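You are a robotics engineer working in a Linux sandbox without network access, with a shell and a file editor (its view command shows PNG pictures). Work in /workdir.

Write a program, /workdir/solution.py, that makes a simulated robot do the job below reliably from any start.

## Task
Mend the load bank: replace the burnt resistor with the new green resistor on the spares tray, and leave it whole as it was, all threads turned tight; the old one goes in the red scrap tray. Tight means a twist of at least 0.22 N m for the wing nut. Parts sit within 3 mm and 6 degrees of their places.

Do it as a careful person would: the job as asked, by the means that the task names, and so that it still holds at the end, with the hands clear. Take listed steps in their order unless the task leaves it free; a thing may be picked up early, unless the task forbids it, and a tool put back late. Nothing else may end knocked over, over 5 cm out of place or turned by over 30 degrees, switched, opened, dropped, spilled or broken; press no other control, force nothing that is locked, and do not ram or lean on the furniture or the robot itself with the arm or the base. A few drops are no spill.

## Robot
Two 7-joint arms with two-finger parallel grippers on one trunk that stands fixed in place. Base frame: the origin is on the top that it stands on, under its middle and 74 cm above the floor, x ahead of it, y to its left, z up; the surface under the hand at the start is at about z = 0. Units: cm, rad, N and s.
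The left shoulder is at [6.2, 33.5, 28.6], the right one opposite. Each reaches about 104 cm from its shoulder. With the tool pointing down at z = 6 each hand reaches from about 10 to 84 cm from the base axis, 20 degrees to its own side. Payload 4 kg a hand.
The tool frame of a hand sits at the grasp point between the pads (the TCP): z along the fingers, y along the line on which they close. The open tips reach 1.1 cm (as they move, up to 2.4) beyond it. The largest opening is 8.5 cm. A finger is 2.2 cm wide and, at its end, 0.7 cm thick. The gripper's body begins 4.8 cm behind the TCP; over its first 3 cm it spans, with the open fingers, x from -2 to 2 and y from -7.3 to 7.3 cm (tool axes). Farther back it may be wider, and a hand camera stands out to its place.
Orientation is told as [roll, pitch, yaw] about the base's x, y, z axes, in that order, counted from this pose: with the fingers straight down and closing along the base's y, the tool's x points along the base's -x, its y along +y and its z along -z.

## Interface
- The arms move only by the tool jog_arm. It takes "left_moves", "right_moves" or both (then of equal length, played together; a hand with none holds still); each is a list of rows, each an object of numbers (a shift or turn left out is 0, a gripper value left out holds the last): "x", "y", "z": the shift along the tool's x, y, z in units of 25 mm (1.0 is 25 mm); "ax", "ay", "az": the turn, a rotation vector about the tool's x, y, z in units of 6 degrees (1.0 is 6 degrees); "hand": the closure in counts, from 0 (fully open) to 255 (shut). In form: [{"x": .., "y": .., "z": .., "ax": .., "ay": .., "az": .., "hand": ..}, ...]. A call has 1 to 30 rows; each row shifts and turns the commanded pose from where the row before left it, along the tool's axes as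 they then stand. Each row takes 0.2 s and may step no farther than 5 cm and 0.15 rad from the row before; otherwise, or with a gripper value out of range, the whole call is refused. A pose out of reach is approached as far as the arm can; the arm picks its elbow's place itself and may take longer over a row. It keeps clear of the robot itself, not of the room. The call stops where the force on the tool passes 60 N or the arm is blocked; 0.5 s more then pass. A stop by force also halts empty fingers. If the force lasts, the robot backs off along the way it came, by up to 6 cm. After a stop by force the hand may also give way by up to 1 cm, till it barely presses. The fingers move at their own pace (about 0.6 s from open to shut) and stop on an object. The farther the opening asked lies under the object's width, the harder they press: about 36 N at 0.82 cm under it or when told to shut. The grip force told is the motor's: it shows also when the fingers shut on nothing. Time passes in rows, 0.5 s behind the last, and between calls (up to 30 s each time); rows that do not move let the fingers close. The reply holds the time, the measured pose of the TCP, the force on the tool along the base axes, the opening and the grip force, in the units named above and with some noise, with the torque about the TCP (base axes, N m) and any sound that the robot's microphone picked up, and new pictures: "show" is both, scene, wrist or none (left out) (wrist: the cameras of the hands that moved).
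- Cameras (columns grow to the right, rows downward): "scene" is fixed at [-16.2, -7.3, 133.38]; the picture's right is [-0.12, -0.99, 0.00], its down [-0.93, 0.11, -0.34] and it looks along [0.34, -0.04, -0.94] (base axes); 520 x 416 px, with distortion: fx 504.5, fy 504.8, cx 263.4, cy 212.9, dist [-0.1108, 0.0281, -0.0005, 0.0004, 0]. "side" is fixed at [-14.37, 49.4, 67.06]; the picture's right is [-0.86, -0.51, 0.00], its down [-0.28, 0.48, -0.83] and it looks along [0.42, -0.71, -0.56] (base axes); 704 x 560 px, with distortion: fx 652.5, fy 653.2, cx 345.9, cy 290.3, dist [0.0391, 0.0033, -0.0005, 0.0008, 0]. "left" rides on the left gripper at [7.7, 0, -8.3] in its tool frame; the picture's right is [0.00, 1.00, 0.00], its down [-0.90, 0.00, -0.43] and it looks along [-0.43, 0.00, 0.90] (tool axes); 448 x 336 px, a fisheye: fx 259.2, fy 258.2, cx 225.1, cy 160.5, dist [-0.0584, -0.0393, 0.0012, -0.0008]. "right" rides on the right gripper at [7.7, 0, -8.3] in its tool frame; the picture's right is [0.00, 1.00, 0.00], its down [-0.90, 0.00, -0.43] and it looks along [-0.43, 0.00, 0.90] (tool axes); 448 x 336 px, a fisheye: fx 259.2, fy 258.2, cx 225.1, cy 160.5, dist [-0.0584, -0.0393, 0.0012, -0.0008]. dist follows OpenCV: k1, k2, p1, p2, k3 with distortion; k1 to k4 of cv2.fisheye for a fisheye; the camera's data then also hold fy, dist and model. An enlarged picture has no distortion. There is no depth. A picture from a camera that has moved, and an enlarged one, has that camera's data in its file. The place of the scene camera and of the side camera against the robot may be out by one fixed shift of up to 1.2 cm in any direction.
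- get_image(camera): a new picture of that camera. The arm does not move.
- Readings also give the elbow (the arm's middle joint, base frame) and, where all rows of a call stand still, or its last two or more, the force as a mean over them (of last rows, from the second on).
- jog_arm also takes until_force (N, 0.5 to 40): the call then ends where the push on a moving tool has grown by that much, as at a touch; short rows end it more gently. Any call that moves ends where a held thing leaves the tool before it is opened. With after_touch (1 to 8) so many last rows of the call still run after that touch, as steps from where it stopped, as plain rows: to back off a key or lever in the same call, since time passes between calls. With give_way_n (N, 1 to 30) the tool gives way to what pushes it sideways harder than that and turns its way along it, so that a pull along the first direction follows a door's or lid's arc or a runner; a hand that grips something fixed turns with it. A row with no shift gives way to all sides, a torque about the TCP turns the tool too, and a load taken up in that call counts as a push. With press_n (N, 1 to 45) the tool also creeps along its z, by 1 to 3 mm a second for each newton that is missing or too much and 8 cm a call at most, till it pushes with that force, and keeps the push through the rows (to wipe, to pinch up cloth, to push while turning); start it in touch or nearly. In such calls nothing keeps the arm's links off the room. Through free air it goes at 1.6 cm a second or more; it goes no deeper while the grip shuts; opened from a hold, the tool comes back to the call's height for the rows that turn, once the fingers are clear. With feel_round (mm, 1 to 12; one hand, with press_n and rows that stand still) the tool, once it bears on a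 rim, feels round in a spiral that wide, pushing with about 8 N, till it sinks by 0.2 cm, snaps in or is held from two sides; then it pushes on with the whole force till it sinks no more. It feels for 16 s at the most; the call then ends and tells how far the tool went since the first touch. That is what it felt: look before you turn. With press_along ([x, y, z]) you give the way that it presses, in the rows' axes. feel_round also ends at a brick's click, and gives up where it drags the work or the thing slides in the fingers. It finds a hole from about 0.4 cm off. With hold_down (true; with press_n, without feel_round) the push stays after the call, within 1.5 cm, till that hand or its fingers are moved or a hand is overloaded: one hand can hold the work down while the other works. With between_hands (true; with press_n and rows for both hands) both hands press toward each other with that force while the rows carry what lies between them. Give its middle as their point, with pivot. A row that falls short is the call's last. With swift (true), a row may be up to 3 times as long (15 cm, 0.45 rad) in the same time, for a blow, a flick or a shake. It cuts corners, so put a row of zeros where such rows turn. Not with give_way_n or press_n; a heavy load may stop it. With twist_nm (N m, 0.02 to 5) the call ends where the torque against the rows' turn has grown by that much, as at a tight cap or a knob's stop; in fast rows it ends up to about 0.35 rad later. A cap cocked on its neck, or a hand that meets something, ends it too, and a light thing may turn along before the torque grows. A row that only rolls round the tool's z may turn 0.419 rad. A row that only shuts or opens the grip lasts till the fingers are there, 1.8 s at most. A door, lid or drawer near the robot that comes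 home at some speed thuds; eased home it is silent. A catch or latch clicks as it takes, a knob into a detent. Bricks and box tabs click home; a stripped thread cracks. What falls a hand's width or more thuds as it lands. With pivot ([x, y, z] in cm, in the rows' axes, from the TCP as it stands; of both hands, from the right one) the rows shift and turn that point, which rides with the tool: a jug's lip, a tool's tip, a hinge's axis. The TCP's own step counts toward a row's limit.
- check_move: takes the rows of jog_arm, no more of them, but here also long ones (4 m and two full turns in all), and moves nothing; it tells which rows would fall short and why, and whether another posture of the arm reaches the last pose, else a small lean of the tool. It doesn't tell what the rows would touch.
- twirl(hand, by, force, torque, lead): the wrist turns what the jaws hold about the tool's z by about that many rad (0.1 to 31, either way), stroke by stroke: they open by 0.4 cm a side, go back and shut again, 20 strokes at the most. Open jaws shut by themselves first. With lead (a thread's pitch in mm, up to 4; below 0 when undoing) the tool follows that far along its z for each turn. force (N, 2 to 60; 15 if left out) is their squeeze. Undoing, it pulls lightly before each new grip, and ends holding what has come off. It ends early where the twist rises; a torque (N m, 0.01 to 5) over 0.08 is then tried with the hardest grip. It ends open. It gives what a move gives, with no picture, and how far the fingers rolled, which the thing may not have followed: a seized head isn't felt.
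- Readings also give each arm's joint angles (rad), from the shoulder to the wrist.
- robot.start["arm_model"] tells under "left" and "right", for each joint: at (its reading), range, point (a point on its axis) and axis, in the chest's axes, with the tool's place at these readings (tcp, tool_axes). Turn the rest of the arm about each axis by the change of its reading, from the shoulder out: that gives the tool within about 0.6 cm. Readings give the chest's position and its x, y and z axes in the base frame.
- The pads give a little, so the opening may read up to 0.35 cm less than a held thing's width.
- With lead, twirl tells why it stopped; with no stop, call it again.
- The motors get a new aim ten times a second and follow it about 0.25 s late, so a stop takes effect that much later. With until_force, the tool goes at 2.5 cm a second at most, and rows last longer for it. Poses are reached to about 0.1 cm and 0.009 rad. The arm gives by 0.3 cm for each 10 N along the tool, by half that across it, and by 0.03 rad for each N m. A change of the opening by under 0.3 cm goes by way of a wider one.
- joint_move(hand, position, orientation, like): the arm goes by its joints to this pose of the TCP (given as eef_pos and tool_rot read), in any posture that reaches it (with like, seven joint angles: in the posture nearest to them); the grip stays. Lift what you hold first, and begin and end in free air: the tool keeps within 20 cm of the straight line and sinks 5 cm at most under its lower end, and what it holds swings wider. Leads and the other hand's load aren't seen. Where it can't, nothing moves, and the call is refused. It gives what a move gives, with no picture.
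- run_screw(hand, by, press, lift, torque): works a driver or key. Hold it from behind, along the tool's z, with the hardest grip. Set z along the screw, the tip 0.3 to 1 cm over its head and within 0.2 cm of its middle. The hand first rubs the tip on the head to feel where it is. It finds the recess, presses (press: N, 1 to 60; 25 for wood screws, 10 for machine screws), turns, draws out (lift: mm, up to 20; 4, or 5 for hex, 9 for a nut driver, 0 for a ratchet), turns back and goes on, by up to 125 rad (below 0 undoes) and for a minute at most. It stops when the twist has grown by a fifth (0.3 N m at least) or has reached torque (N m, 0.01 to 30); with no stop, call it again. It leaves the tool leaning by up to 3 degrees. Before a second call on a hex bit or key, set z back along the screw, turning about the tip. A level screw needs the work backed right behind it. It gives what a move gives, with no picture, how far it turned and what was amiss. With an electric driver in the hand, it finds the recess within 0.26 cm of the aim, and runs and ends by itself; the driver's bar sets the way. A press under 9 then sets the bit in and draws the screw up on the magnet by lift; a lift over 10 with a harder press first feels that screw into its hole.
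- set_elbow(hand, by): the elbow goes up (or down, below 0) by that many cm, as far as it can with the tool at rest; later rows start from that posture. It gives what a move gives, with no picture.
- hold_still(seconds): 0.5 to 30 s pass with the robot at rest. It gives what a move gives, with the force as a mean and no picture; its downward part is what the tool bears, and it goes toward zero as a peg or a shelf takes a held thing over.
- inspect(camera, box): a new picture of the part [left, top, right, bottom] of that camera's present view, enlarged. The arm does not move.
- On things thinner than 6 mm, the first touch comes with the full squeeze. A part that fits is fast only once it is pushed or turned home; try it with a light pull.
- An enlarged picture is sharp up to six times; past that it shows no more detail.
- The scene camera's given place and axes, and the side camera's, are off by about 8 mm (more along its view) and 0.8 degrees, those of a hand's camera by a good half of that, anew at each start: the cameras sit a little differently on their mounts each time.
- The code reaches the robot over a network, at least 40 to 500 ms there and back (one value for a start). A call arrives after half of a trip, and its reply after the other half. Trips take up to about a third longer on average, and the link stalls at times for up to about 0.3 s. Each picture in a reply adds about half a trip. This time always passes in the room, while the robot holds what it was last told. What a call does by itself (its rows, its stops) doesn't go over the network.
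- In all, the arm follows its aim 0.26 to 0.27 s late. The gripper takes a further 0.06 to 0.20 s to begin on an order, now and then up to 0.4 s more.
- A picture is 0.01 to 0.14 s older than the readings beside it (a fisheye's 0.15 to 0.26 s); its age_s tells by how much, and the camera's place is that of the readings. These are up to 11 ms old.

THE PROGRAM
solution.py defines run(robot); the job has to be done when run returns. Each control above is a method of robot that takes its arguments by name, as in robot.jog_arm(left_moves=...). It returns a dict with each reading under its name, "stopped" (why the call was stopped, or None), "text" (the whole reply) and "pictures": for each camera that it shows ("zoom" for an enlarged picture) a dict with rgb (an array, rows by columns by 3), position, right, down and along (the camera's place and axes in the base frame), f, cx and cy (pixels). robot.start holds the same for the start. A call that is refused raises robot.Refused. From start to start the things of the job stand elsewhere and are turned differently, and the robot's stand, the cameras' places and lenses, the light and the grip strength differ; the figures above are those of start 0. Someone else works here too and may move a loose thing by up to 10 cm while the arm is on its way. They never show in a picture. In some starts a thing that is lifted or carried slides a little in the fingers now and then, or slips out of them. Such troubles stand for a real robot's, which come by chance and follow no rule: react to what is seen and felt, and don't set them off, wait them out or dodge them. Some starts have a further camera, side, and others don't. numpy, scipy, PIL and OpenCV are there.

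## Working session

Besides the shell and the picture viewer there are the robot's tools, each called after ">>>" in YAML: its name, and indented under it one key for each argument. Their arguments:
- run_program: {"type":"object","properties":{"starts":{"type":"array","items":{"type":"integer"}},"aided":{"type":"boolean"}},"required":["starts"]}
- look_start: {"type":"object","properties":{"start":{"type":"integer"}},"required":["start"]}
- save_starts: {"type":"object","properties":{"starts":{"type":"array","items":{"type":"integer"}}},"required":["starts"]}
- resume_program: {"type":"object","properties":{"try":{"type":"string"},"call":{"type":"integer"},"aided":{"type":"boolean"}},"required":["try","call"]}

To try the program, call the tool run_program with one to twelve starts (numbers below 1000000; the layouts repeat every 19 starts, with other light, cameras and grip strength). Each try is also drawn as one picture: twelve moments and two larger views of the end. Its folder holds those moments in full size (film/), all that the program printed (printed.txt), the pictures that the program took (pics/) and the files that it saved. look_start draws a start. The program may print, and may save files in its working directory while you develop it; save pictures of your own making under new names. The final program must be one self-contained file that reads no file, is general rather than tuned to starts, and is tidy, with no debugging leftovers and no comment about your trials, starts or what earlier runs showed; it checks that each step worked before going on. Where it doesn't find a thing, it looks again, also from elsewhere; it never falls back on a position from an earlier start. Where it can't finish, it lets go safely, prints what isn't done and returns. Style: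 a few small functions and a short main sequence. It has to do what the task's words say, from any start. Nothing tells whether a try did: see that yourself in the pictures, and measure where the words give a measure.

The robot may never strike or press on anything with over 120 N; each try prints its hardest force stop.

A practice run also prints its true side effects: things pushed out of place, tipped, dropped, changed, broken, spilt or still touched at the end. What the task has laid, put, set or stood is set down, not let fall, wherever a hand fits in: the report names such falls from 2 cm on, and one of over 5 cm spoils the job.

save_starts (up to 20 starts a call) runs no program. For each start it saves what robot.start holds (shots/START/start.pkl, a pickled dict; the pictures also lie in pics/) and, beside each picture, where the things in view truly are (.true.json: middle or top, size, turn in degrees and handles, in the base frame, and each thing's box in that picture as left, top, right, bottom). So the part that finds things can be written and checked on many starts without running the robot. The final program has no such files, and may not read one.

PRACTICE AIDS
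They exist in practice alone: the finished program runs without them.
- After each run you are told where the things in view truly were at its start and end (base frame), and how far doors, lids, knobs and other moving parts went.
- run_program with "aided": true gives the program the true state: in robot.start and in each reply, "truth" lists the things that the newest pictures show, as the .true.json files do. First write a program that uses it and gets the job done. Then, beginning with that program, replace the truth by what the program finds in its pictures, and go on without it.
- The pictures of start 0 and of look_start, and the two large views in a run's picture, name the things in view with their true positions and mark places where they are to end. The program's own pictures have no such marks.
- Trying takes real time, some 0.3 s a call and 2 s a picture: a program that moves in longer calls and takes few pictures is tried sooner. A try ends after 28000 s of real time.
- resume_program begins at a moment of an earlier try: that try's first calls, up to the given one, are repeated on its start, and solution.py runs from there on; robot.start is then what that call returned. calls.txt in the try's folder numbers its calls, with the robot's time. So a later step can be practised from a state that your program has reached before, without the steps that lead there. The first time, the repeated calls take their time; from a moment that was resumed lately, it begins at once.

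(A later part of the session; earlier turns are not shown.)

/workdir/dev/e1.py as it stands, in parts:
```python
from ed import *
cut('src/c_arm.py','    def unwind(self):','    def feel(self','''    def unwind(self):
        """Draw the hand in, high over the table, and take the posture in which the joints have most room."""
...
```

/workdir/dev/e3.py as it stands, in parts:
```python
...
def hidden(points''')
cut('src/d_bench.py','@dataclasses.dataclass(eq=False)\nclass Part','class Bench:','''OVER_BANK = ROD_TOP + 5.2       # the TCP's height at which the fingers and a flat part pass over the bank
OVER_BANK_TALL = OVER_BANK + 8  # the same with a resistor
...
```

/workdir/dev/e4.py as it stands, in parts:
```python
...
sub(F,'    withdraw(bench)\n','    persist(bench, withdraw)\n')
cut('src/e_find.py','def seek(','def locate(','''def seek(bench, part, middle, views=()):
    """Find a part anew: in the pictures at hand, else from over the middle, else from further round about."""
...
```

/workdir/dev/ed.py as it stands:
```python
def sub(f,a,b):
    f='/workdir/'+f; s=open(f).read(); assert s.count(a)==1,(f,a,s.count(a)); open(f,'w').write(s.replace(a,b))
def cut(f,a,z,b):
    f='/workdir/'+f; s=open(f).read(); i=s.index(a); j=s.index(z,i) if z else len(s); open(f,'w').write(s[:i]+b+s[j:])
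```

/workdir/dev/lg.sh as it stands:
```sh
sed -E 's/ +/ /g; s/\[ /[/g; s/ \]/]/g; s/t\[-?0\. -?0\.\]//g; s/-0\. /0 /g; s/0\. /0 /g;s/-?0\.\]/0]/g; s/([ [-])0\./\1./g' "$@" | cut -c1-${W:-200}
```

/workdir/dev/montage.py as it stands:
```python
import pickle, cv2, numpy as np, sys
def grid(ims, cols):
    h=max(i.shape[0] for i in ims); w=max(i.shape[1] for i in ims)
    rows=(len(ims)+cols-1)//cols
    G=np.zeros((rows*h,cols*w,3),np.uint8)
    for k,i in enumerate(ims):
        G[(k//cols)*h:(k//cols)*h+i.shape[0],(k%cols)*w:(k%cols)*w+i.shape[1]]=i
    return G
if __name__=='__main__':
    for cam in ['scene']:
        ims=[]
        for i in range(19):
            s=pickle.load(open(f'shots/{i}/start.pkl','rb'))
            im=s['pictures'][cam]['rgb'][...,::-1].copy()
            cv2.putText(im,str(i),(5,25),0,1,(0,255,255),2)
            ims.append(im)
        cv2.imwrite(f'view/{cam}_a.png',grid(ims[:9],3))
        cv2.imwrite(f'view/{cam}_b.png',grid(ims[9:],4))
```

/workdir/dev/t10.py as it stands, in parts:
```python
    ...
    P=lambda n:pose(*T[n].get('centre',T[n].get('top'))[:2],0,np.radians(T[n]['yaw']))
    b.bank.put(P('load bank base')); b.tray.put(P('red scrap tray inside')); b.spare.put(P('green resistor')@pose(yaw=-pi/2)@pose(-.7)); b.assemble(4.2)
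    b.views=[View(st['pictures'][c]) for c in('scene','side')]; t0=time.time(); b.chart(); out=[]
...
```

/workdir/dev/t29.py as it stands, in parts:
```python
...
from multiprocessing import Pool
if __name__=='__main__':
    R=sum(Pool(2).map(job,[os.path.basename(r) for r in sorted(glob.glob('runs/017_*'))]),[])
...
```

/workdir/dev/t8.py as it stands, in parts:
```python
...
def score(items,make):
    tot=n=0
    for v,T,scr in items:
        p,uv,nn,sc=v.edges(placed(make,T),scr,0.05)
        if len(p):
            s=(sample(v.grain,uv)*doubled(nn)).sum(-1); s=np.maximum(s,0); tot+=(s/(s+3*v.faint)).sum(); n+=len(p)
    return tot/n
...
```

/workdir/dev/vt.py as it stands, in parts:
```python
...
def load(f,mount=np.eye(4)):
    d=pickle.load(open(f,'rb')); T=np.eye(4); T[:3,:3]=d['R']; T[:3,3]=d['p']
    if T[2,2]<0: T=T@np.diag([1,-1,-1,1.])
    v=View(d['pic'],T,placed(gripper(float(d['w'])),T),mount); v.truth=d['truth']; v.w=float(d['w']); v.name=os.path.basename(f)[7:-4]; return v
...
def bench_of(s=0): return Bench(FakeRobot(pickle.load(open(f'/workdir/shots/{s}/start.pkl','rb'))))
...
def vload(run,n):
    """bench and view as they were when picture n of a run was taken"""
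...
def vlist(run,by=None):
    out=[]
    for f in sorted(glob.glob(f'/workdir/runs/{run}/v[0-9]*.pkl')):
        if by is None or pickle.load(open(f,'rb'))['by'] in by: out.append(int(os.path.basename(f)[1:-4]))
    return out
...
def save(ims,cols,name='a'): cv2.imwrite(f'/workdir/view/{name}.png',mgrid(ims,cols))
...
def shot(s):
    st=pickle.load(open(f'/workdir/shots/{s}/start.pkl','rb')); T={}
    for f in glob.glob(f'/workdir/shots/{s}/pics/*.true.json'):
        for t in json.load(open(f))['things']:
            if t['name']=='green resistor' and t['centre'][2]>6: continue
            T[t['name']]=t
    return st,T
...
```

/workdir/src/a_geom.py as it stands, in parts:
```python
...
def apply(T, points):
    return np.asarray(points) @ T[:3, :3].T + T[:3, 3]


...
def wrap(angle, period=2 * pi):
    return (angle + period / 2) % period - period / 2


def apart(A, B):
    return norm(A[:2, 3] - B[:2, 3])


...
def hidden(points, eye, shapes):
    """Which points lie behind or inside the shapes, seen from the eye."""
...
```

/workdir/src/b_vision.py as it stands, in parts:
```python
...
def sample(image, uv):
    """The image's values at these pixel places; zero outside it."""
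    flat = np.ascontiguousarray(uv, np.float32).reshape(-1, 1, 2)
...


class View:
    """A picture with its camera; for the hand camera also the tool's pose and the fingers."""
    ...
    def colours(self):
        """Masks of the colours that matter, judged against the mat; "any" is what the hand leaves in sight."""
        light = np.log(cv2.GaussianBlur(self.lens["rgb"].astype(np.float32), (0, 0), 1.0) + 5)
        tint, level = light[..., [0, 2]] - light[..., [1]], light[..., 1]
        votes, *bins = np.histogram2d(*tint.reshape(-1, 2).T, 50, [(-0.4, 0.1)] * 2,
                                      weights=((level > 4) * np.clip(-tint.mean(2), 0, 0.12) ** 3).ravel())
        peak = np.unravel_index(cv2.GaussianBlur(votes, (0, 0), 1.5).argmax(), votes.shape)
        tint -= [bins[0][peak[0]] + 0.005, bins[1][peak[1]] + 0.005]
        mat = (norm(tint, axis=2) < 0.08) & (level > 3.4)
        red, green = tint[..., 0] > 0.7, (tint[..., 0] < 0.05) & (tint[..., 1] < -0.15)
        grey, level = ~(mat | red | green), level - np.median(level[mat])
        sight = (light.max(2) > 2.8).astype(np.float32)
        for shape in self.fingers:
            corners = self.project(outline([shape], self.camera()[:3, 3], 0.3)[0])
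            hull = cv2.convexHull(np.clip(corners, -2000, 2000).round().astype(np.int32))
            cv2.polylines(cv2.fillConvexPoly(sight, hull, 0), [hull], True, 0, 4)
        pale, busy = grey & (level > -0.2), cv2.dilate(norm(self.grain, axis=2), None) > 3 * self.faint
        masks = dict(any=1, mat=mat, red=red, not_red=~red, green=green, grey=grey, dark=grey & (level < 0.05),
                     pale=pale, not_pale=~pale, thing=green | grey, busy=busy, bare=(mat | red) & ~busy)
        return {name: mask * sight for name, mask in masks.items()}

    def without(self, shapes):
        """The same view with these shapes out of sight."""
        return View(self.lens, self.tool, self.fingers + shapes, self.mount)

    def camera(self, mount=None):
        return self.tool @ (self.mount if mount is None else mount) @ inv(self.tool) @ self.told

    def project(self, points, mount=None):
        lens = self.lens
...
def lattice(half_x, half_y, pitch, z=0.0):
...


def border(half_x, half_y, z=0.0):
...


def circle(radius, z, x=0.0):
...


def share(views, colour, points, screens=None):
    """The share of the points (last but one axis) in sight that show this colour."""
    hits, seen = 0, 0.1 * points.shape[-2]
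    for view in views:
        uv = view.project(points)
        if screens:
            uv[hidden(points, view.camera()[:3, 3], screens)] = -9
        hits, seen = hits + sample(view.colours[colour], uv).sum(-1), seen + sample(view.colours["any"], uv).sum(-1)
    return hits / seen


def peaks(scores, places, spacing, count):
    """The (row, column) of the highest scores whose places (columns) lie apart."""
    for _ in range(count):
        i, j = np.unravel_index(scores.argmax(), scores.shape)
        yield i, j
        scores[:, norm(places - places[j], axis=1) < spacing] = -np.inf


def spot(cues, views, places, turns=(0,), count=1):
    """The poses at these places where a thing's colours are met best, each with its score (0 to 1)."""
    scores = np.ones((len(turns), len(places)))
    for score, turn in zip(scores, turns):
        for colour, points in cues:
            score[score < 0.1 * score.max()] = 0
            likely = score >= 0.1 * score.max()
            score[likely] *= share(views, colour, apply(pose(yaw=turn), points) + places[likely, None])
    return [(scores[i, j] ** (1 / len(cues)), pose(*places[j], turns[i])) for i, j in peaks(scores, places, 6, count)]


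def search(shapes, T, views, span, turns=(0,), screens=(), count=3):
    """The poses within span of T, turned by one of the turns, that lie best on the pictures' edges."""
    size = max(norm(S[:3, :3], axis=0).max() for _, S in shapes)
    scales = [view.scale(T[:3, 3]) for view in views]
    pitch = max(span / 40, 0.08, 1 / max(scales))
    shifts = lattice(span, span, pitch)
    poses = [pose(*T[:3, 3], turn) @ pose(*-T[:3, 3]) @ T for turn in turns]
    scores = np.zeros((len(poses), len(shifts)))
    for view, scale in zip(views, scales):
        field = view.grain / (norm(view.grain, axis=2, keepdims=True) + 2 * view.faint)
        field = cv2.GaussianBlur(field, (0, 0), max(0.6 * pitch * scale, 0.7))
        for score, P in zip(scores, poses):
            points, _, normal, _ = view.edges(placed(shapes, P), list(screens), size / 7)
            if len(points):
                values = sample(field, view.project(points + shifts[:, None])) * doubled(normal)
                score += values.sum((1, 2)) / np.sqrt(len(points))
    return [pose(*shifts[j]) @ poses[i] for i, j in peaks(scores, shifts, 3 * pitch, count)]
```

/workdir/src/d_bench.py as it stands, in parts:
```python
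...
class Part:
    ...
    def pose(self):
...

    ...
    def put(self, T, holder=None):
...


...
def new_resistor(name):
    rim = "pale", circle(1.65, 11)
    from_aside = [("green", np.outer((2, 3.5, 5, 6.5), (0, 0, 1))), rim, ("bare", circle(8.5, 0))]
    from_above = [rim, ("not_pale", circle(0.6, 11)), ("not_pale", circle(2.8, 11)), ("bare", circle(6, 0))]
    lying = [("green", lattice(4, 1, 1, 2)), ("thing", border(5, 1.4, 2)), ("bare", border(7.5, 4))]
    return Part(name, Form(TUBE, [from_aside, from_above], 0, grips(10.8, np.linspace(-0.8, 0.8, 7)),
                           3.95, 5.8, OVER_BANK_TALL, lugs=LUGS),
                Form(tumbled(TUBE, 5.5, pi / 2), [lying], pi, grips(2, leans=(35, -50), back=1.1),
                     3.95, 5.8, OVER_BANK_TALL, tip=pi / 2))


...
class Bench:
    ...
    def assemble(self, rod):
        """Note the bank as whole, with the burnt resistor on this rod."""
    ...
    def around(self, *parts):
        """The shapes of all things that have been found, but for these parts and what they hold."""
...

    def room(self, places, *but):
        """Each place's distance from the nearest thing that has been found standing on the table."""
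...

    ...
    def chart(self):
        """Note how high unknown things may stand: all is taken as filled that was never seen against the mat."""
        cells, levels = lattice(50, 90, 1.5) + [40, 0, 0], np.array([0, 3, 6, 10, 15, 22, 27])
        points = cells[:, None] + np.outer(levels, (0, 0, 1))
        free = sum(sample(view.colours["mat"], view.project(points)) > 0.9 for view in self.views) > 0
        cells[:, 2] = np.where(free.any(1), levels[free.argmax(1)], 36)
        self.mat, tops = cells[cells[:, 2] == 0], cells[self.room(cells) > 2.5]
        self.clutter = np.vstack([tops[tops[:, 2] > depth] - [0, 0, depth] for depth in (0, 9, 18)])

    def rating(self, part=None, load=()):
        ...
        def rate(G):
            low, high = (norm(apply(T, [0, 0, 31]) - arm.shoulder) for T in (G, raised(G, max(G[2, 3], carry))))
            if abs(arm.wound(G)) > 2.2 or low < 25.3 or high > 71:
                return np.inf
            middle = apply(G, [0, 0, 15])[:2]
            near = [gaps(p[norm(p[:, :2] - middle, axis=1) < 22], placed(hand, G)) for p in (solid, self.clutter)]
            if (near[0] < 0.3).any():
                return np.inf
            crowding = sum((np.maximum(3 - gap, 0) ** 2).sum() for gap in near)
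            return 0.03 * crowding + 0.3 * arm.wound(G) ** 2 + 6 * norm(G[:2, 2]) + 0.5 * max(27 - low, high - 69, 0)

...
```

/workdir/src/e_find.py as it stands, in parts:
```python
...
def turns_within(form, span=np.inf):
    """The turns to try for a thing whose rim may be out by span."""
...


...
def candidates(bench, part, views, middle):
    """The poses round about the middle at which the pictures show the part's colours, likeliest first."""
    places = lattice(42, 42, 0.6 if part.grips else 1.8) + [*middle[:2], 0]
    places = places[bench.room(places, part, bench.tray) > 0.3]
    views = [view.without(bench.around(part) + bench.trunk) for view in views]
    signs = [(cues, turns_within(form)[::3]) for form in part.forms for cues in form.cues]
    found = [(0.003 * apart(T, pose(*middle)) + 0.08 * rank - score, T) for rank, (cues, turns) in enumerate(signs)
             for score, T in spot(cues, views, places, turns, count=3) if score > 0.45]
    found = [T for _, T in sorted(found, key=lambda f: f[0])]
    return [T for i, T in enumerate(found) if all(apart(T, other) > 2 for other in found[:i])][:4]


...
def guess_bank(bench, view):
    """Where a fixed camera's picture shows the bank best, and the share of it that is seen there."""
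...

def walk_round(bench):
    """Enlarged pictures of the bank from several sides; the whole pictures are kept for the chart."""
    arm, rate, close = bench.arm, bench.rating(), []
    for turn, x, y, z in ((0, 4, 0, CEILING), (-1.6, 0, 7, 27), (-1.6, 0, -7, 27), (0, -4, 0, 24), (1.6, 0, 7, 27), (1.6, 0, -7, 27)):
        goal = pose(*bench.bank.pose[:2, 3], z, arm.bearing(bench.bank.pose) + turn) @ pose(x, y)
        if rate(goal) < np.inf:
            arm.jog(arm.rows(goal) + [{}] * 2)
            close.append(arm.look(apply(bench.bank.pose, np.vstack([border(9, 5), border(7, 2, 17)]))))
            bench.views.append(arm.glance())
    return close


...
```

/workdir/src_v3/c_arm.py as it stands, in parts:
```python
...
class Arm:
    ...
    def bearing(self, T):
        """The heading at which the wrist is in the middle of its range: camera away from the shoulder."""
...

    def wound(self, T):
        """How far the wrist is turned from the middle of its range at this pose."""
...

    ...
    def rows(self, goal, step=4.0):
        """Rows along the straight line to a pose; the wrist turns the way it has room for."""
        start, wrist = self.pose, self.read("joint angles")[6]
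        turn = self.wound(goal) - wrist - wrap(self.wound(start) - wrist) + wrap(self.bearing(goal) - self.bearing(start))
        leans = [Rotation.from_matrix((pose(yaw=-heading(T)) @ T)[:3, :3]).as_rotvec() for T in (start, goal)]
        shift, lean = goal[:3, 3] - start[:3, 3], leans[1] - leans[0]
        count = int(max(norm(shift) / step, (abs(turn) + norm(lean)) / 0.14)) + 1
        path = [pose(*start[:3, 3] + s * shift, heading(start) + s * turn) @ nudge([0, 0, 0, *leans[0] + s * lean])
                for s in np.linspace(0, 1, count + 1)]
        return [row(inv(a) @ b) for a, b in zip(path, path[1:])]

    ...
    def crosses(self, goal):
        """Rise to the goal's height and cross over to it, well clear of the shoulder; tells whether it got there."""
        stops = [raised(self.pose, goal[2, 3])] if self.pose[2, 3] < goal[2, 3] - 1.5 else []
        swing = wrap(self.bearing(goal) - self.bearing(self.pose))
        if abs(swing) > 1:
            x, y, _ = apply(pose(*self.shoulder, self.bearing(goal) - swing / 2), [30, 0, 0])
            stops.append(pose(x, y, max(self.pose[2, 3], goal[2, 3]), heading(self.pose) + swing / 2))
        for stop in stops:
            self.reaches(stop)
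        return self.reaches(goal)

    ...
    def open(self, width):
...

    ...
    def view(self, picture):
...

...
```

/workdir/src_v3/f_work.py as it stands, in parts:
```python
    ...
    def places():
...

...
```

```bash
cd /workdir && for s in 76 87 78 79 91 90; do tail -1 runs/020_start$s/log.txt | cut -c1-100; done; grep -v "   fit" runs/020_start77/log.txt | W=190 bash dev/lg.sh | head -60; grep -h -E "SEATED|COAT|STUCK" runs/020_start{94,83,92,85}/log.txt | cut -c1-150
```

```text
59.7 > seek scrap tray
   fit v13 guess_bank n8 seen 0.17 d [0.03 0.02 0.  ] y-2.3 t[0. 0.]
91.8 > seek new resistor
80.3 > seek new resistor
50.8 > seek scrap tray
50.9 > seek scrap tray
0.0 > survey 
 7.7 ljog20 [54.11 5.04 32.94] y180.0  F=[.4 .2 .4] Mz=-.03 w=8.53 
 13.2 ljog20 [29.88 50.13 33.01] y180.0 t[-.2 .2] F=[1. .4 .5] Mz=0.0 w=8.53 
 unwind from [-.95 -.18 -.73 1.66 -.12 1.61 -2.92]
 14.4 rjog3 [31.73 -33.51 33.16] y180.0 t[.1 0] F=[-.3 -.1 -.3] Mz=0.0 w=8.52 
 17.3 rjog3 [36.05 -33.42 32.87] y180.0 t[.1 0] F=[.4 -.4 -.1] Mz=0.0 w=8.52 
 28.9 unwound [-.39 -.01 -.37 1.79 0 1.36 .01] [35.97 -33.52 33.02] y-.8 t[0 .1]
 33.9 rjog8 [25.15 -10.88 33.11] y48.8 t[.2 0] F=[1.1 -.3 .9] Mz=0.01 w=8.52 
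33.9 = examine load bank -> True form 0 at [23.57 -11.55 0] y89.9  d [-.67 1.71 0] y0.8  cpu 4.7
 40.0 rjog3 [26.34 -8.43 32.93] y50.6 t[-.4 0] F=[-.2 -.4 1.] Mz=0.03 w=8.52 
 43.8 rjog14 [28.08 -6.26 27.19] y-41.1 t[.3 .1] F=[-.6 .2 -.4] Mz=-.01 w=8.52 
 46.1 rjog6 [19.2 -17.07 27.08] y-40.5 t[-.1 -.2] F=[-.7 -.1 -.9] Mz=0.0 w=8.52 
 50.0 rjog14 [20.93 -14.37 23.7] y50.5 t[0 .2] F=[.6 -.5 -.4] Mz=0.01 w=8.52 
 53.8 rjog14 [19.16 -17.17 26.9] y142.3 t[-.3 -.2] F=[.7 .1 0] Mz=-.02 w=8.52 
 56.2 rjog6 [27.89 -6.07 26.68] y142.4 t[.4 .1] F=[0 .4 -.2] Mz=0.01 w=8.52 
COAT .24463443
COAT .13114971
56.2 > seek scrap tray
 71.5 rjog3 [27.96 -5.93 33.19] y142.4 t[.3 0] F=[0 -.2 .4] Mz=0.0 w=8.52 
 75.2 rjog10 [19.13 11.79 33.02] y73.7 t[.2 .2] F=[0 0 .1] Mz=0.02 w=8.52 
75.2 = examine scrap tray -> True form 0 at [19.27 12.72 0] y-62.0  d [-.9 .43 0] y2.7  cpu 24.0
75.2 = identify scrap tray -> True form 0 at [19.27 12.72 0] y-62.0  d cpu 24.0
75.2 = seek scrap tray -> None form 0 at [19.27 12.72 0] y-62.0  d cpu 39.2
75.2 > seek new resistor
 135.9 rjog10 [36.8 4.88 33.15] y5.2 t[-.1 -.3] F=[-.3 .4 -.1] Mz=0.0 w=8.52 
135.9 = identify new resistor -> False cpu 4.9
 148.8 rjog12 [1.95 -3.67 33.09] y55.9 t[-.2 -.1] F=[-.6 -.3 -.5] Mz=0.0 w=8.52 OUT 
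 153.4 rjog16 [-5.67 -30.93 32.97] y169.0 t[.1 .1] F=[-1.5 -.1 0] Mz=-.01 w=8.52 
153.4 = identify new resistor -> False cpu 5.1
 166.7 rjog12 [-3.67 -61.28 33.08] y-109.3 t[-.1 -.1] F=[.4 -1.1 .2] Mz=0.01 w=8.52 
 173.6 rjog12 [35.82 -48.29 32.98] y-27.4 t[.3 -.1] F=[-.6 -.7 -.6] Mz=-.01 w=8.52 
 unwind from [2.83 -.07 -2.89 1.71 -.02 1.36 .09]
179.0 STUCK in seek new resistor: the arm cannot change its posture: it found no way there; nothing moved load bank [22.8, -11.7, 8.4] y-90.0 t0
179.0 > recover 
 181.6 rjog1 {'until_force': 15} [32.76 -46.54 32.95] y-27.6 t[0 .3] F=[-.8 -.1 1.7] Mz=0.01 w=8.52 
181.6 > survey 
 192.2 ljog20 [29.9 50.09 33.02] y180.0  F=[-.1 0 -.3] Mz=-.02 w=8.53 
 197.9 ljog20 [30.05 50.09 32.94] y180.0  F=[0 -.2 -.2] Mz=0.0 w=8.53 
 unwind from [2.85 .02 -2.9 1.8 .01 1.35 .06]
203.2 STUCK in survey : the arm cannot change its posture: it found no way there; nothing moved load bank [22.8, -11.7, 8.4] y-90.0 t0
203.2 > recover 
 206.2 rjog1 {'until_force': 15} [32.75 -46.64 33.04] y-27.6 t[-.2 -.1] F=[-.6 .2 -.6] Mz=0.03 w=8.52 
206.2 > survey 
 216.4 ljog20 [30.05 50.09 32.94] y180.0  F=[0 .1 .9] Mz=-.02 w=8.53 
 222.0 ljog20 [30.05 50.09 32.94] y180.0  F=[.7 -.1 -.2] Mz=0.01 w=8.53 
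 unwind from [2.84 .01 -2.89 1.8 0 1.36 .07]
227.4 STUCK in survey : the arm cannot change its posture: it found no way there; nothing moved load bank [22.8, -11.7, 8.4] y-90.0 t0
227.4 > recover 
 230.0 rjog1 {'until_force': 15} [32.73 -46.64 32.94] y-27.6 t[-.1 -.2] F=[.9 .3 -1.3] Mz=0.04 w=8.52 
230.0 > survey 
 240.5 ljog20 [30.05 50.09 32.94] y180.0  F=[-.1 .7 -.4] Mz=0.02 w=8.53 
 245.9 ljog20 [30.05 50.09 32.94] y180.0  F=[.3 -.2 -.9] Mz=0.02 w=8.53 
 unwind from [2.84 .01 -2.89 1.8 0 1.35 .07]
251.1 STUCK in survey : the arm cannot change its posture: it found no way there; nothing moved load bank [22.8, -11.7, 8.4] y-90.0 t0
251.1 > withdraw 
 253.6 rjog1 [32.65 -46.63 32.93] y-27.6 t[.4 -.2] F=[-.9 -.4 .8] Mz=-.03 w=8.52 
 255.2 rjog1 {'until_force': 15} [32.66 -46.62 33.03] y-27.6 t[.4 -.2] F=[0 .4 -.1] Mz=0.0 w=8.52 
END 255.2 real 1052 cpu 112
COAT 0.21219988
COAT 0.1016605
SEATED new resistor True 0.039094017158558925
SEATED ceramic bush True -9.460346453738945e-16
SEATED clamp bar True -0.21976075733107048
COAT 0.25599992
COAT 0.0906173
SEATED new resistor True -0.05191615818139269
SEATED ceramic bush True -4.500482143903039e-15
SEATED clamp bar True -0.14039221142351593
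COAT 0.2639998
COAT 0.09471618
SEATED new resistor True 0.2564727179985345
SEATED ceramic bush True -4.220016627595608e-15
SEATED clamp bar True -0.2396004788575186
COAT 0.32888666
COAT 0.12947069
SEATED new resistor True -0.9193897215617954
SEATED ceramic bush True -1.1907718902146353e-15
SEATED clamp bar True -0.1219191027032587
```

```bash
cd /workdir && ls runs/020_start77/pics | head -60 | tr '\n' ' '; cat runs/020_start77/pics/$(ls runs/020_start77/pics | grep scene.json | head -1) | cut -c1-600; grep -n "fit v" runs/020_start77/log.txt | head -30 | cut -c1-110
```

```text
000_left.json 000_left.png 000_right.json 000_right.png 000_scene.json 000_scene.png 000_side.json 000_side.png 001_scene.json 001_scene.png 002_side.json 002_side.png 014_zoom.json 014_zoom.png 018_zoom.json 018_zoom.png 019_right.json 019_right.png 021_zoom.json 021_zoom.png 022_right.json 022_right.png 025_zoom.json 025_zoom.png 026_right.json 026_right.png 028_zoom.json 028_zoom.png 029_right.json 029_right.png 032_zoom.json 032_zoom.png 033_right.json 033_right.png 035_zoom.json 035_zoom.png 036_right.json 036_right.png 037_scene.json 037_scene.png 038_side.json 038_side.png 042_right.json 042_right.png 043_right.json 043_right.png 047_zoom.json 047_zoom.png 051_zoom.json 051_zoom.png 061_scene.json 061_scene.png 062_side.json 062_side.png 072_scene.json 072_scene.png 073_side.json 073_side.png 082_scene.json 082_scene.png {"position": [-15.17, -9.7, 134.77], "right": [-0.1257, -0.9921, 0.0], "down": [-0.9338, 0.1184, -0.3375], "along": [0.3348, -0.0424, -0.9413], "f": 504.5, "cx": 263.4, "cy": 212.9, "fy": 504.8, "dist": [-0.1108, 0.0281, -0.0005, 0.0004, 0], "model": "radial", "age_s": 0.104}
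2:   fit vNone guess_bank n8 seen 0.69 d [0.16 0.21 0.  ] y-0.9 t[0. 0.]
3:   fit vNone guess_bank n8 seen 0.35 d [ 0.22 -0.08  0.  ] y0.7 t[0. 0.]
4:   fit vNone guess_bank n8 seen 0.33 d [-0.19 -0.52  0.  ] y-4.5 t[0. 0.]
12:   fit v1 recognise n38 seen 0.60 d [-0.02 -0.14  0.  ] y0.8 t[0. 0.]
13:   fit v1 recognise n38 seen 0.35 d [-0.02 -0.05  0.  ] y1.3 t[0. 0.]
21:   fit v13 calibrate n38 seen 0.70 d [-0.01 -0.03  0.  ] y-0.2 t[0. 0.]
22:   fit v13 calibrate n38 seen 0.71 d [0. 0. 0.] y-0.0 t[0. 0.]
23:   fit v13 survey n4 seen 0.13 d [-0.02 -0.07  0.  ] y-0.0 t[0. 0.]
24:   fit v13 survey n4 seen 0.73 d [-0.02 -0.01  0.  ] y-0.0 t[0. 0.]
27:   fit v13 guess_bank n8 seen 0.68 d [0.15 0.21 0.  ] y-0.9 t[0. 0.]
28:   fit v13 guess_bank n8 seen 0.25 d [-0.53  0.19  0.  ] y3.0 t[0. 0.]
29:   fit v13 guess_bank n8 seen 0.25 d [-0.33 -0.29  0.  ] y-0.6 t[0. 0.]
30:   fit v13 guess_bank n8 seen 0.71 d [0.21 0.01 0.  ] y2.2 t[0. 0.]
31:   fit v13 guess_bank n8 seen 0.31 d [0.12 0.15 0.  ] y-2.3 t[0. 0.]
32:   fit v13 guess_bank n8 seen 0.27 d [ 0.34 -0.    0.  ] y-1.1 t[0. 0.]
41:   fit v16 recognise n2 seen 0.07 d [-0.02  0.18  0.  ] y0.0 t[0. 0.]
42:   fit v16 recognise n2 seen 0.09 d [-0.05 -0.02  0.  ] y0.0 t[0. 0.]
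43:   fit v16 recognise n2 seen 0.43 d [0. 0. 0.] y-2.4 t[0. 0.]
44:   fit v16 recognise n2 seen 0.28 d [ 0.01 -0.05  0.  ] y-0.1 t[0. 0.]
45:   fit v16 recognise n2 seen 0.26 d [0.01 0.13 0.  ] y-0.1 t[0. 0.]
49:   fit v17 recognise n2 seen 0.25 d [ 0.06 -0.03  0.  ] y0.0 t[0. 0.]
50:   fit v17 recognise n2 seen 0.22 d [-0.07  0.01  0.  ] y0.0 t[0. 0.]
51:   fit v17 recognise n2 seen 0.26 d [-0. -0.  0.] y-0.3 t[0. 0.]
52:   fit v17 recognise n2 seen 0.26 d [-0.22 -0.04  0.  ] y-1.7 t[0. 0.]
53:   fit v17 recognise n2 seen 0.28 d [-0.02  0.    0.  ] y-1.8 t[0. 0.]
62:   fit v17 guess_bank n8 seen 0.67 d [0.15 0.21 0.  ] y-0.9 t[0. 0.]
63:   fit v17 guess_bank n8 seen 0.25 d [-0.4   0.12  0.  ] y3.3 t[0. 0.]
64:   fit v17 guess_bank n8 seen 0.24 d [-0.34 -0.31  0.  ] y-0.6 t[0. 0.]
72:   fit v17 guess_bank n8 seen 0.67 d [0.15 0.2  0.  ] y-1.0 t[0. 0.]
73:   fit v17 guess_bank n8 seen 0.25 d [-0.59  0.33  0.  ] y1.7 t[0. 0.]
```

```bash
cd /workdir && cat > dev/e5.py <<'E'
from ed import *
sub('src/b_vision.py','''        return {name: mask * sight for name, mask in masks.items()}

    def without(self, shapes):
        """The same view with these shapes out of sight."""
        return View(self.lens, self.tool, self.fingers + shapes, self.mount)
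''','''        return {name: mask * sight for name, mask in masks.items()}

    def shows(self, colour, uv):
        """How much (0 to 1) of this colour there is at these pixel places."""
        return sample(self.colours[colour], uv) / np.float32(255)

    def without(self, shapes):
        """The same view with these shapes out of sight."""
        return View(self.lens, self.tool, self.fingers + shapes, self.mount)
''')
sub('src/b_vision.py','sight = (light.max(2) > 2.8).astype(np.float32)','sight = (light.max(2) > 2.8) * np.uint8(255)')
sub('src/b_vision.py','masks = dict(any=1,','masks = dict(any=True,')
sub('src/b_vision.py','hits, seen = hits + sample(view.colours[colour], uv).sum(-1), seen + sample(view.colours["any"], uv).sum(-1)','hits, seen = hits + view.shows(colour, uv).sum(-1), seen + view.shows("any", uv).sum(-1)')
sub('src/d_bench.py','sample(view.colours["mat"], view.project(points)) > 0.9','view.shows("mat", view.project(points)) > 0.9')
sub('src/b_vision.py','''            likely = score >= 0.1 * score.max()
            score[likely] *= share(views, colour, apply(pose(yaw=turn), points) + places[likely, None])
''','''            likely = np.flatnonzero(score)
            for batch in (likely[i:i + 1000] for i in range(0, len(likely), 1000)):
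                score[batch] *= share(views, colour, apply(pose(yaw=turn), points) + places[batch, None])
''')
E
python3 dev/e5.py; cat > dev/t31.py <<'E'
import vt
from vt import *
import resource
def survey_views(r):
    L=vlist(r); W=[n for n in vlist(r,('walk_round',))]; after=[n for n in L if n>max(W)]
    if not after: return
    b,_=vload(r,after[0]); b.tray.put(None); b.spare.put(None); views=[]
    for n in W:
        v=vload(r,n)[1]
        if v.lens.get('model')=='fisheye': v.mount=b.arm.mount; views.append(v)
    truth={}
    for n in L[:30]:
        for t in pickle.load(open(f'runs/{r}/v{n:03d}.pkl','rb'))['truth'] or []:
            if t['name']=='green resistor' and t['centre'][2]<6.5 or t['name']=='red scrap tray inside': truth.setdefault(t['name'],np.array([*(t.get('centre') or t.get('top'))[:2],0]))
    for cam in('scene','side'):
        F=sorted(glob.glob(f'runs/{r}/pics/*_{cam}.png'))
        if len(F)>2:
            v=View(dict(json.load(open(F[2][:-3]+'json')),rgb=cv2.imread(F[2])[...,::-1].copy())); G,seen=guess_bank(b,v)
            if seen>.48 and apart(G,b.bank.pose)<5: v.mount=pose(*(b.bank.pose-G)[:3,3]); views.append(v)
    b.views=views; b.chart(); return b,truth
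def job(r):
    f=f'/tmp/sv_{r}.pkl'
    if os.path.exists(f): 
        b=bench_of(); bank,lenses,truth,rod=pickle.load(open(f,'rb')); b.bank.put(bank); b.assemble(rod); b.views=[View(*l) for l in lenses]; b.chart()
    else:
        X=survey_views(r)
        if X is None: return r+' -'
        b,truth=X; pickle.dump((b.bank.pose,[(v.lens,v.tool,v.fingers,v.mount) for v in b.views],truth,b.burnt.seat[0,3]),open(f,'wb'))
    out=r; c0=time.process_time()
    for part,name in ((b.tray,'red scrap tray inside'),(b.spare,'green resistor')):
        C=candidates(b,part,b.views,b.bank.pose[:3,3]); p=truth.get(name)
        out+=f" | {[round(float(norm(X[:3,3]-p)),1) for X in C] if p is not None else [X[:2,3].round().tolist() for X in C]}"
        if C: part.put(C[0])
    return out+f" cpu {time.process_time()-c0:.0f} mem {resource.getrusage(0).ru_maxrss//1024}"
from multiprocessing import Pool
if __name__=='__main__':
    print('\n'.join(Pool(2).map(job,[os.path.basename(r) for r in sorted(glob.glob('runs/01[79]_*')+glob.glob('runs/020_*')) if glob.glob(r+'/v014.pkl')],1)))
E
time OMP_NUM_THREADS=1 python3 dev/t31.py
```

```text
017_start57 -
017_start58 | [1.0, 10.5, 7.3] | [0.8, 27.9, 56.6, 81.9] cpu 18 mem 168
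017_start60 | [0.7, 7.8, 5.8] | [0.7, 22.4, 42.9, 35.3] cpu 22 mem 202
017_start62 | [1.1, 7.0, 6.7] | [0.9, 19.9, 23.6, 36.9] cpu 19 mem 169
017_start64 | [0.7, 9.9, 6.7] | [0.9, 23.8, 10.6, 44.1] cpu 22 mem 206
017_start68 | [0.6, 6.7, 6.4] | [0.5, 28.1, 1.9, 56.2] cpu 16 mem 207
017_start69 | [1.5, 7.6, 6.1] | [0.8, 35.4, 27.3, 58.2] cpu 16 mem 206
017_start71 | [0.7, 7.2, 8.1] | [0.7, 26.7, 22.5, 40.2] cpu 20 mem 207
017_start72 | [1.0, 10.7, 34.5] | [0.9, 20.6, 26.5, 3.2] cpu 13 mem 206
017_start73 | [1.0, 7.0, 6.7] | [0.7, 36.1, 1.8, 14.1] cpu 20 mem 207
017_start75 | [0.9, 5.6, 6.6] | [0.6, 38.1, 27.4, 19.5] cpu 12 mem 207
019_start57 | [0.7, 6.9, 8.0] | [39.2, 28.6, 0.9, 17.9] cpu 24 mem 207
019_start59 | [1.1, 6.4, 8.5] | [1.2, 4.0, 73.7, 77.8] cpu 19 mem 208
019_start60 | [0.7, 7.8, 5.9] | [0.7, 42.9, 21.0, 35.3] cpu 15 mem 208
019_start64 | [0.7, 8.1, 6.7] | [0.8, 29.3, 3.3, 23.8] cpu 13 mem 208
019_start68 | [0.6, 6.7, 6.3] | [34.2, 0.5, 2.1, 56.2] cpu 14 mem 209
019_start70 | [1.4, 6.2, 6.9] | [0.7, 25.2, 27.2, 20.7] cpu 13 mem 208
019_start73 | [1.0, 7.0, 6.7] | [0.7, 36.1, 1.8, 57.1] cpu 16 mem 209
019_start75 | [0.9, 5.6, 6.6] | [0.6, 28.1, 38.0, 19.5] cpu 10 mem 209
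020_start77 | [0.9, 7.2, 6.6] | [53.6, 38.6, 0.5, 59.0] cpu 15 mem 209
020_start78 | [1.1, 6.2, 7.1] | [1.4, 46.9, 18.8, 3.7] cpu 13 mem 209
020_start79 | [0.6, 7.8, 5.9] | [0.7, 42.8, 38.5, 58.8] cpu 16 mem 209
020_start83 | [0.8, 10.0, 6.6] | [0.9, 3.5, 45.9, 54.2] cpu 15 mem 209
020_start85 | [1.2, 6.4, 8.1] | [0.5, 12.8, 48.6, 33.5] cpu 16 mem 209
020_start88 | [1.4, 7.6, 6.1] | [0.9, 25.8, 35.5, 65.4] cpu 16 mem 209
020_start92 | [1.0, 7.0, 6.8] | [0.7, 42.6, 36.1, 1.7] cpu 16 mem 209
020_start94 | [0.9, 6.6, 7.1] | [0.6, 1.8, 49.8, 39.3] cpu 16 mem 209
real	5m11.872s
user	10m3.128s
sys	0m3.362s
```

```bash
cd /workdir && cat > dev/t32.py <<'E'
from vt import *
ims=[]
for r in('020_start77','019_start57','019_start68'):
    b=bench_of(); bank,lenses,truth,rod=pickle.load(open(f'/tmp/sv_{r}.pkl','rb')); b.bank.put(bank); b.assemble(rod); b.views=[View(*l) for l in lenses]; b.chart()
    b.tray.put(candidates(b,b.tray,b.views,bank[:3,3])[0]); part=b.spare
    places=lattice(42,42,.6)+[*bank[:2,3],0]; views=[v.without(b.around(part)+b.trunk) for v in b.views]
    print(r,truth['green resistor'],len(b.mat))
    I=[v.lens['rgb'][...,::-1].copy() for v in b.views[-2:]]
    for k,(form,cues) in enumerate([(f,c) for f in part.forms for c in f.cues]):
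        for s,T in spot(cues,views,places,turns_within(form)[::3],3):
            print('  ',k,round(s,2),T[:2,3],'mat dist %.1f'%norm(b.mat-T[:3,3],axis=1).min(),[round(float(share(views,c,apply(T,p))),2) for c,p in cues],'nviews',round(float(sum(v.shows('any',v.project(apply(T,cues[0][1]))).mean() for v in views)),1))
            for im,v in zip(I,b.views[-2:]): cv2.putText(im,str(k),tuple(v.project(T[:3,3]).astype(int).tolist()),0,.6,(255,0,255),2)
    for im,v in zip(I,b.views[-2:]):
        for u in v.project(b.mat).astype(int): cv2.circle(im,tuple(u.tolist()),0,(0,0,255),-1)
        ims.append(cv2.resize(im,(520,416)))
save(ims,2)
E
OMP_NUM_THREADS=1 python3 dev/t32.py
```

```text
020_start77 [ 35.  -48.5   0. ] 3719
   0 0.6 [ 35.466 -48.281] mat dist 2.3 [0.73, 0.64, 0.46] nviews 4.0
   0 0.51 [46.866  9.319] mat dist 0.7 [0.49, 0.76, 0.35] nviews 6.0
   0 0.49 [ 48.066 -23.681] mat dist 5.1 [0.45, 0.89, 0.3] nviews 6.0
   1 0.67 [  0.666 -30.881] mat dist 0.7 [0.82, 0.76, 0.34, 0.95] nviews 1.1
   1 0.65 [ 34.866 -47.681] mat dist 1.5 [0.84, 0.65, 0.56, 0.59] nviews 3.0
   1 0.65 [36.666  5.119] mat dist 0.7 [0.33, 0.87, 0.66, 0.92] nviews 6.0
   2 0.7 [ 36.066 -50.081] mat dist 2.3 [0.7, 0.88, 0.56] nviews 4.6
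   2 0.46 [ 34.866 -44.081] mat dist 0.9 [0.29, 0.53, 0.64] nviews 4.5
   2 0.43 [47.466  9.919] mat dist 0.6 [0.21, 0.93, 0.39] nviews 6.0
019_start57 [ 12.4 -42.9   0. ] 3523
   0 0.6 [ 42.665 -17.918] mat dist 4.2 [0.73, 0.81, 0.37] nviews 7.6
   0 0.59 [ 13.265 -43.118] mat dist 1.3 [0.98, 0.48, 0.44] nviews 6.0
   0 0.49 [40.865 -7.118] mat dist 2.4 [0.48, 0.97, 0.25] nviews 7.0
   1 0.7 [  2.465 -16.118] mat dist 0.4 [0.35, 0.79, 0.89, 0.98] nviews 3.2
   1 0.69 [ 13.265 -43.118] mat dist 1.3 [0.48, 0.98, 0.98, 0.5] nviews 4.6
   1 0.69 [ 30.665 -10.118] mat dist 0.5 [0.43, 0.76, 0.79, 0.88] nviews 0.8
   2 0.75 [ 10.265 -47.318] mat dist 0.7 [0.77, 0.87, 0.62] nviews 5.5
   2 0.63 [  9.665 -41.318] mat dist 0.8 [0.49, 0.77, 0.66] nviews 3.8
   2 0.49 [ 15.665 -44.318] mat dist 0.8 [0.43, 0.45, 0.59] nviews 5.5
019_start68 [ 12.9 -41.7   0. ] 3778
   0 0.58 [ 47.563 -23.242] mat dist 4.6 [0.55, 0.91, 0.39] nviews 6.0
   0 0.55 [ 45.763 -12.442] mat dist 2.8 [0.36, 0.98, 0.49] nviews 4.0
   0 0.55 [ 12.763 -41.242] mat dist 2.3 [0.92, 0.32, 0.55] nviews 5.3
   1 0.69 [ 12.763 -41.242] mat dist 2.3 [0.32, 0.97, 0.98, 0.75] nviews 3.7
   1 0.68 [37.963  8.558] mat dist 0.7 [0.44, 0.89, 0.68, 0.8] nviews 4.3
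   1 0.68 [ 35.563 -16.042] mat dist 0.5 [0.29, 0.98, 0.76, 0.98] nviews 5.9
   2 0.78 [ 12.163 -43.642] mat dist 0.7 [0.77, 0.81, 0.75] nviews 5.4
   2 0.73 [ 11.563 -37.642] mat dist 0.2 [0.62, 0.82, 0.76] nviews 3.4
   2 0.46 [46.963 12.758] mat dist 0.9 [0.26, 0.92, 0.39] nviews 4.6
```

View /workdir/view/a.png

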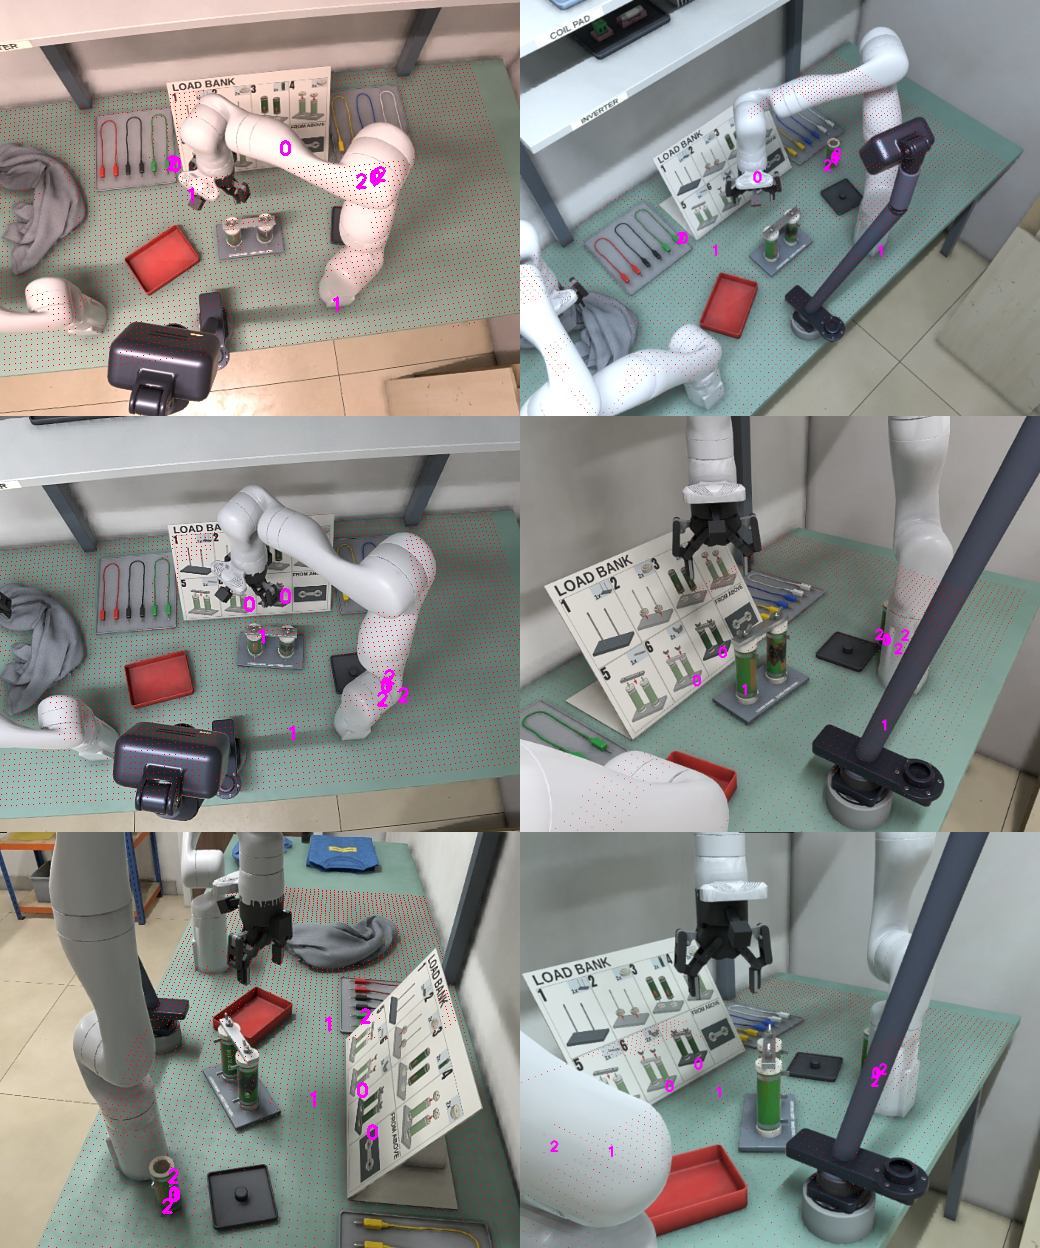

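```bash
cd /workdir && cat > dev/e5.py <<'E'
from ed import *
cut('src/b_vision.py','def share(','def peaks','''def share(views, colour, points, screens=None):
    """The share of the points (last but one axis) in sight that show this colour; ground is bare if once seen so."""
    hits, seen, pool = 0, 0, np.maximum if colour == "bare" else np.add
    for view in views:
        uv = view.project(points)
        if screens:
            uv[hidden(points, view.camera()[:3, 3], screens)] = -9
        hits, seen = pool(hits, view.shows(colour, uv)), pool(seen, view.shows("any", uv))
    return hits.sum(-1) / (seen + 0.1).sum(-1)


''')
cut('src/b_vision.py','def spot(','def search','''def spot(cues, views, places, turns=(0,), count=1):
    """The poses at these places where a thing's colours are met best, each with its score (0 to 1).

    The first colour weighs as much as the others together.
    """
    scores = np.ones((len(turns), len(places)))
    for score, turn in zip(scores, turns):
        for rank, (colour, points) in enumerate(cues):
            score[score < 0.4 * score.max()] = 0
            likely, weight = np.flatnonzero(score), 0.5 / (len(cues) - 1 if rank else 1)
            for batch in (likely[i:i + 1000] for i in range(0, len(likely), 1000)):
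                score[batch] *= share(views, colour, apply(pose(yaw=turn), points) + places[batch, None]) ** weight
    return [(scores[i, j], pose(*places[j], turns[i])) for i, j in peaks(scores, places, 6, count)]


''')
sub('src/d_bench.py','rim, ("bare", circle(8.5, 0))]','rim, ("bare", circle(6, 0))]')
sub('src/d_bench.py','''lying = [("green", lattice(4, 1, 1, 2)), ("thing", border(5, 1.4, 2)), ("bare", border(7.5, 4))]''','''lying = [("thing", border(5, 1.4, 2)), ("green", lattice(4, 1, 1, 2)), ("bare", border(7.5, 4))]''')
sub('src/d_bench.py','if abs(arm.wound(G)) > 2.2 or low','if abs(arm.wound(G)) > 2.2 or abs(arm.bearing(G)) > 1.7 or low')
sub('src/c_arm.py','swing = wrap(self.bearing(goal) - self.bearing(self.pose))','swing = self.bearing(goal) - self.bearing(self.pose)')
sub('src/c_arm.py','''wrist) + wrap(self.bearing(goal) - self.bearing(start))''','''wrist) + self.bearing(goal) - self.bearing(start)''')
sub('src/e_find.py','places = places[bench.room(places, part, bench.tray) > 0.3]','places = places[(bench.room(places, part, bench.tray) > 0.3) & (places[:, 0] > 0)]')
E
python3 dev/e5.py; time OMP_NUM_THREADS=1 python3 dev/t31.py | cut -c1-75; time OMP_NUM_THREADS=1 python3 dev/t25.py 1
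```

```text
017_start57 -
017_start58 | [1.0, 10.5, 7.3] | [0.8, 1.9, 27.9, 81.9] cpu 11 mem 159
017_start60 | [0.7, 7.8, 5.8] | [0.7, 4.2, 34.9, 42.9] cpu 15 mem 197
017_start62 | [1.1, 7.0, 6.7] | [0.9, 19.5, 23.6, 27.4] cpu 12 mem 160
017_start64 | [0.7, 9.9, 6.7] | [0.9, 3.4, 23.2, 19.2] cpu 11 mem 200
017_start68 | [0.6, 6.7, 6.4] | [1.1, 1.5, 4.8, 37.6] cpu 13 mem 198
017_start69 | [1.5, 7.6, 6.1] | [0.8, 34.5, 33.7, 73.3] cpu 17 mem 200
017_start71 | [0.7, 7.2, 8.1] | [0.7, 3.3, 20.6, 3.2] cpu 11 mem 198
017_start72 | [1.0, 10.7, 34.5] | [0.9, 20.6, 3.2, 27.1] cpu 8 mem 200
017_start73 | [1.0, 7.0, 6.7] | [0.7, 1.8, 36.1, 14.1] cpu 12 mem 198
017_start75 | [0.9, 5.6, 6.6] | [0.6, 19.0, 43.4, 2.8] cpu 9 mem 200
019_start57 | [0.7, 6.9, 8.0] | [0.9, 38.8, 2.8, 45.7] cpu 16 mem 200
019_start59 | [1.1, 6.4, 8.5] | [1.2, 3.6, 18.2, 11.5] cpu 12 mem 200
019_start60 | [0.7, 7.8, 5.9] | [0.4, 4.2, 34.9, 42.9] cpu 16 mem 201
019_start64 | [0.7, 8.1, 6.7] | [0.8, 18.0, 3.5, 23.3] cpu 10 mem 200
019_start68 | [0.6, 6.7, 6.3] | [0.5, 4.8, 37.6, 43.6] cpu 14 mem 201
019_start70 | [1.4, 6.2, 6.9] | [0.7, 27.2, 4.1, 38.0] cpu 11 mem 201
019_start73 | [1.0, 7.0, 6.7] | [0.7, 2.6, 36.1, 14.1] cpu 12 mem 201
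019_start75 | [0.9, 5.6, 6.6] | [0.6, 19.0, 2.8, 40.4] cpu 8 mem 201
020_start77 | [0.9, 7.2, 6.6] | [0.8, 1.9, 38.6, 67.7] cpu 14 mem 201
020_start78 | [1.1, 6.2, 7.1] | [1.0, 3.3, 35.0, 54.0] cpu 11 mem 201
020_start79 | [0.6, 7.8, 5.9] | [0.7, 4.2, 34.9, 42.8] cpu 16 mem 201
020_start83 | [0.8, 10.0, 6.6] | [0.9, 3.6, 36.2, 29.3] cpu 12 mem 201
020_start85 | [1.2, 6.4, 8.1] | [0.5, 12.8, 3.2, 43.3] cpu 13 mem 201
020_start88 | [1.4, 7.6, 6.1] | [0.9, 30.9, 30.5, 2.6] cpu 16 mem 201
020_start92 | [1.0, 7.0, 6.8] | [0.7, 2.5, 42.8, 56.8] cpu 11 mem 201
020_start94 | [0.9, 6.6, 7.1] | [0.6, 3.1, 9.9, 40.3] cpu 12 mem 202
MISS burnt resistor lying start60 v45 d[12.3  5.2 22.7 22.9] unk5
MISS burnt resistor lying start60 v46 d[16.8 20.1 13.8  5.1] unk5
MISS burnt resistor lying start68 v47 d[12.2  2.4 12.2 21.8] unk5
MISS burnt resistor lying start70 v47 d[20.9 24.3  2.8 15.5] unk5
('wing nut', 'up') [(0, 24)]
('clamp bar', 'up') [(0, 10)]
('burnt resistor', 'lying') [(-1, 4), (1, 2), (2, 1), (3, 1)]
('green resistor', 'lying') [(0, 4)]
('wing nut', 'lying') [(0, 4), (1, 2)]
('ceramic bush', 'lying') [(0, 8)]
('green resistor', 'up') [(0, 36)]
('clamp bar', 'lying') [(0, 4)]
('burnt resistor', 'up') [(0, 4)]
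('ceramic bush', 'up') [(0, 4)]
real	2m56.635s
user	5m40.591s
sys	0m1.191s

real	1m18.230s
user	2m21.699s
sys	0m1.602s
```

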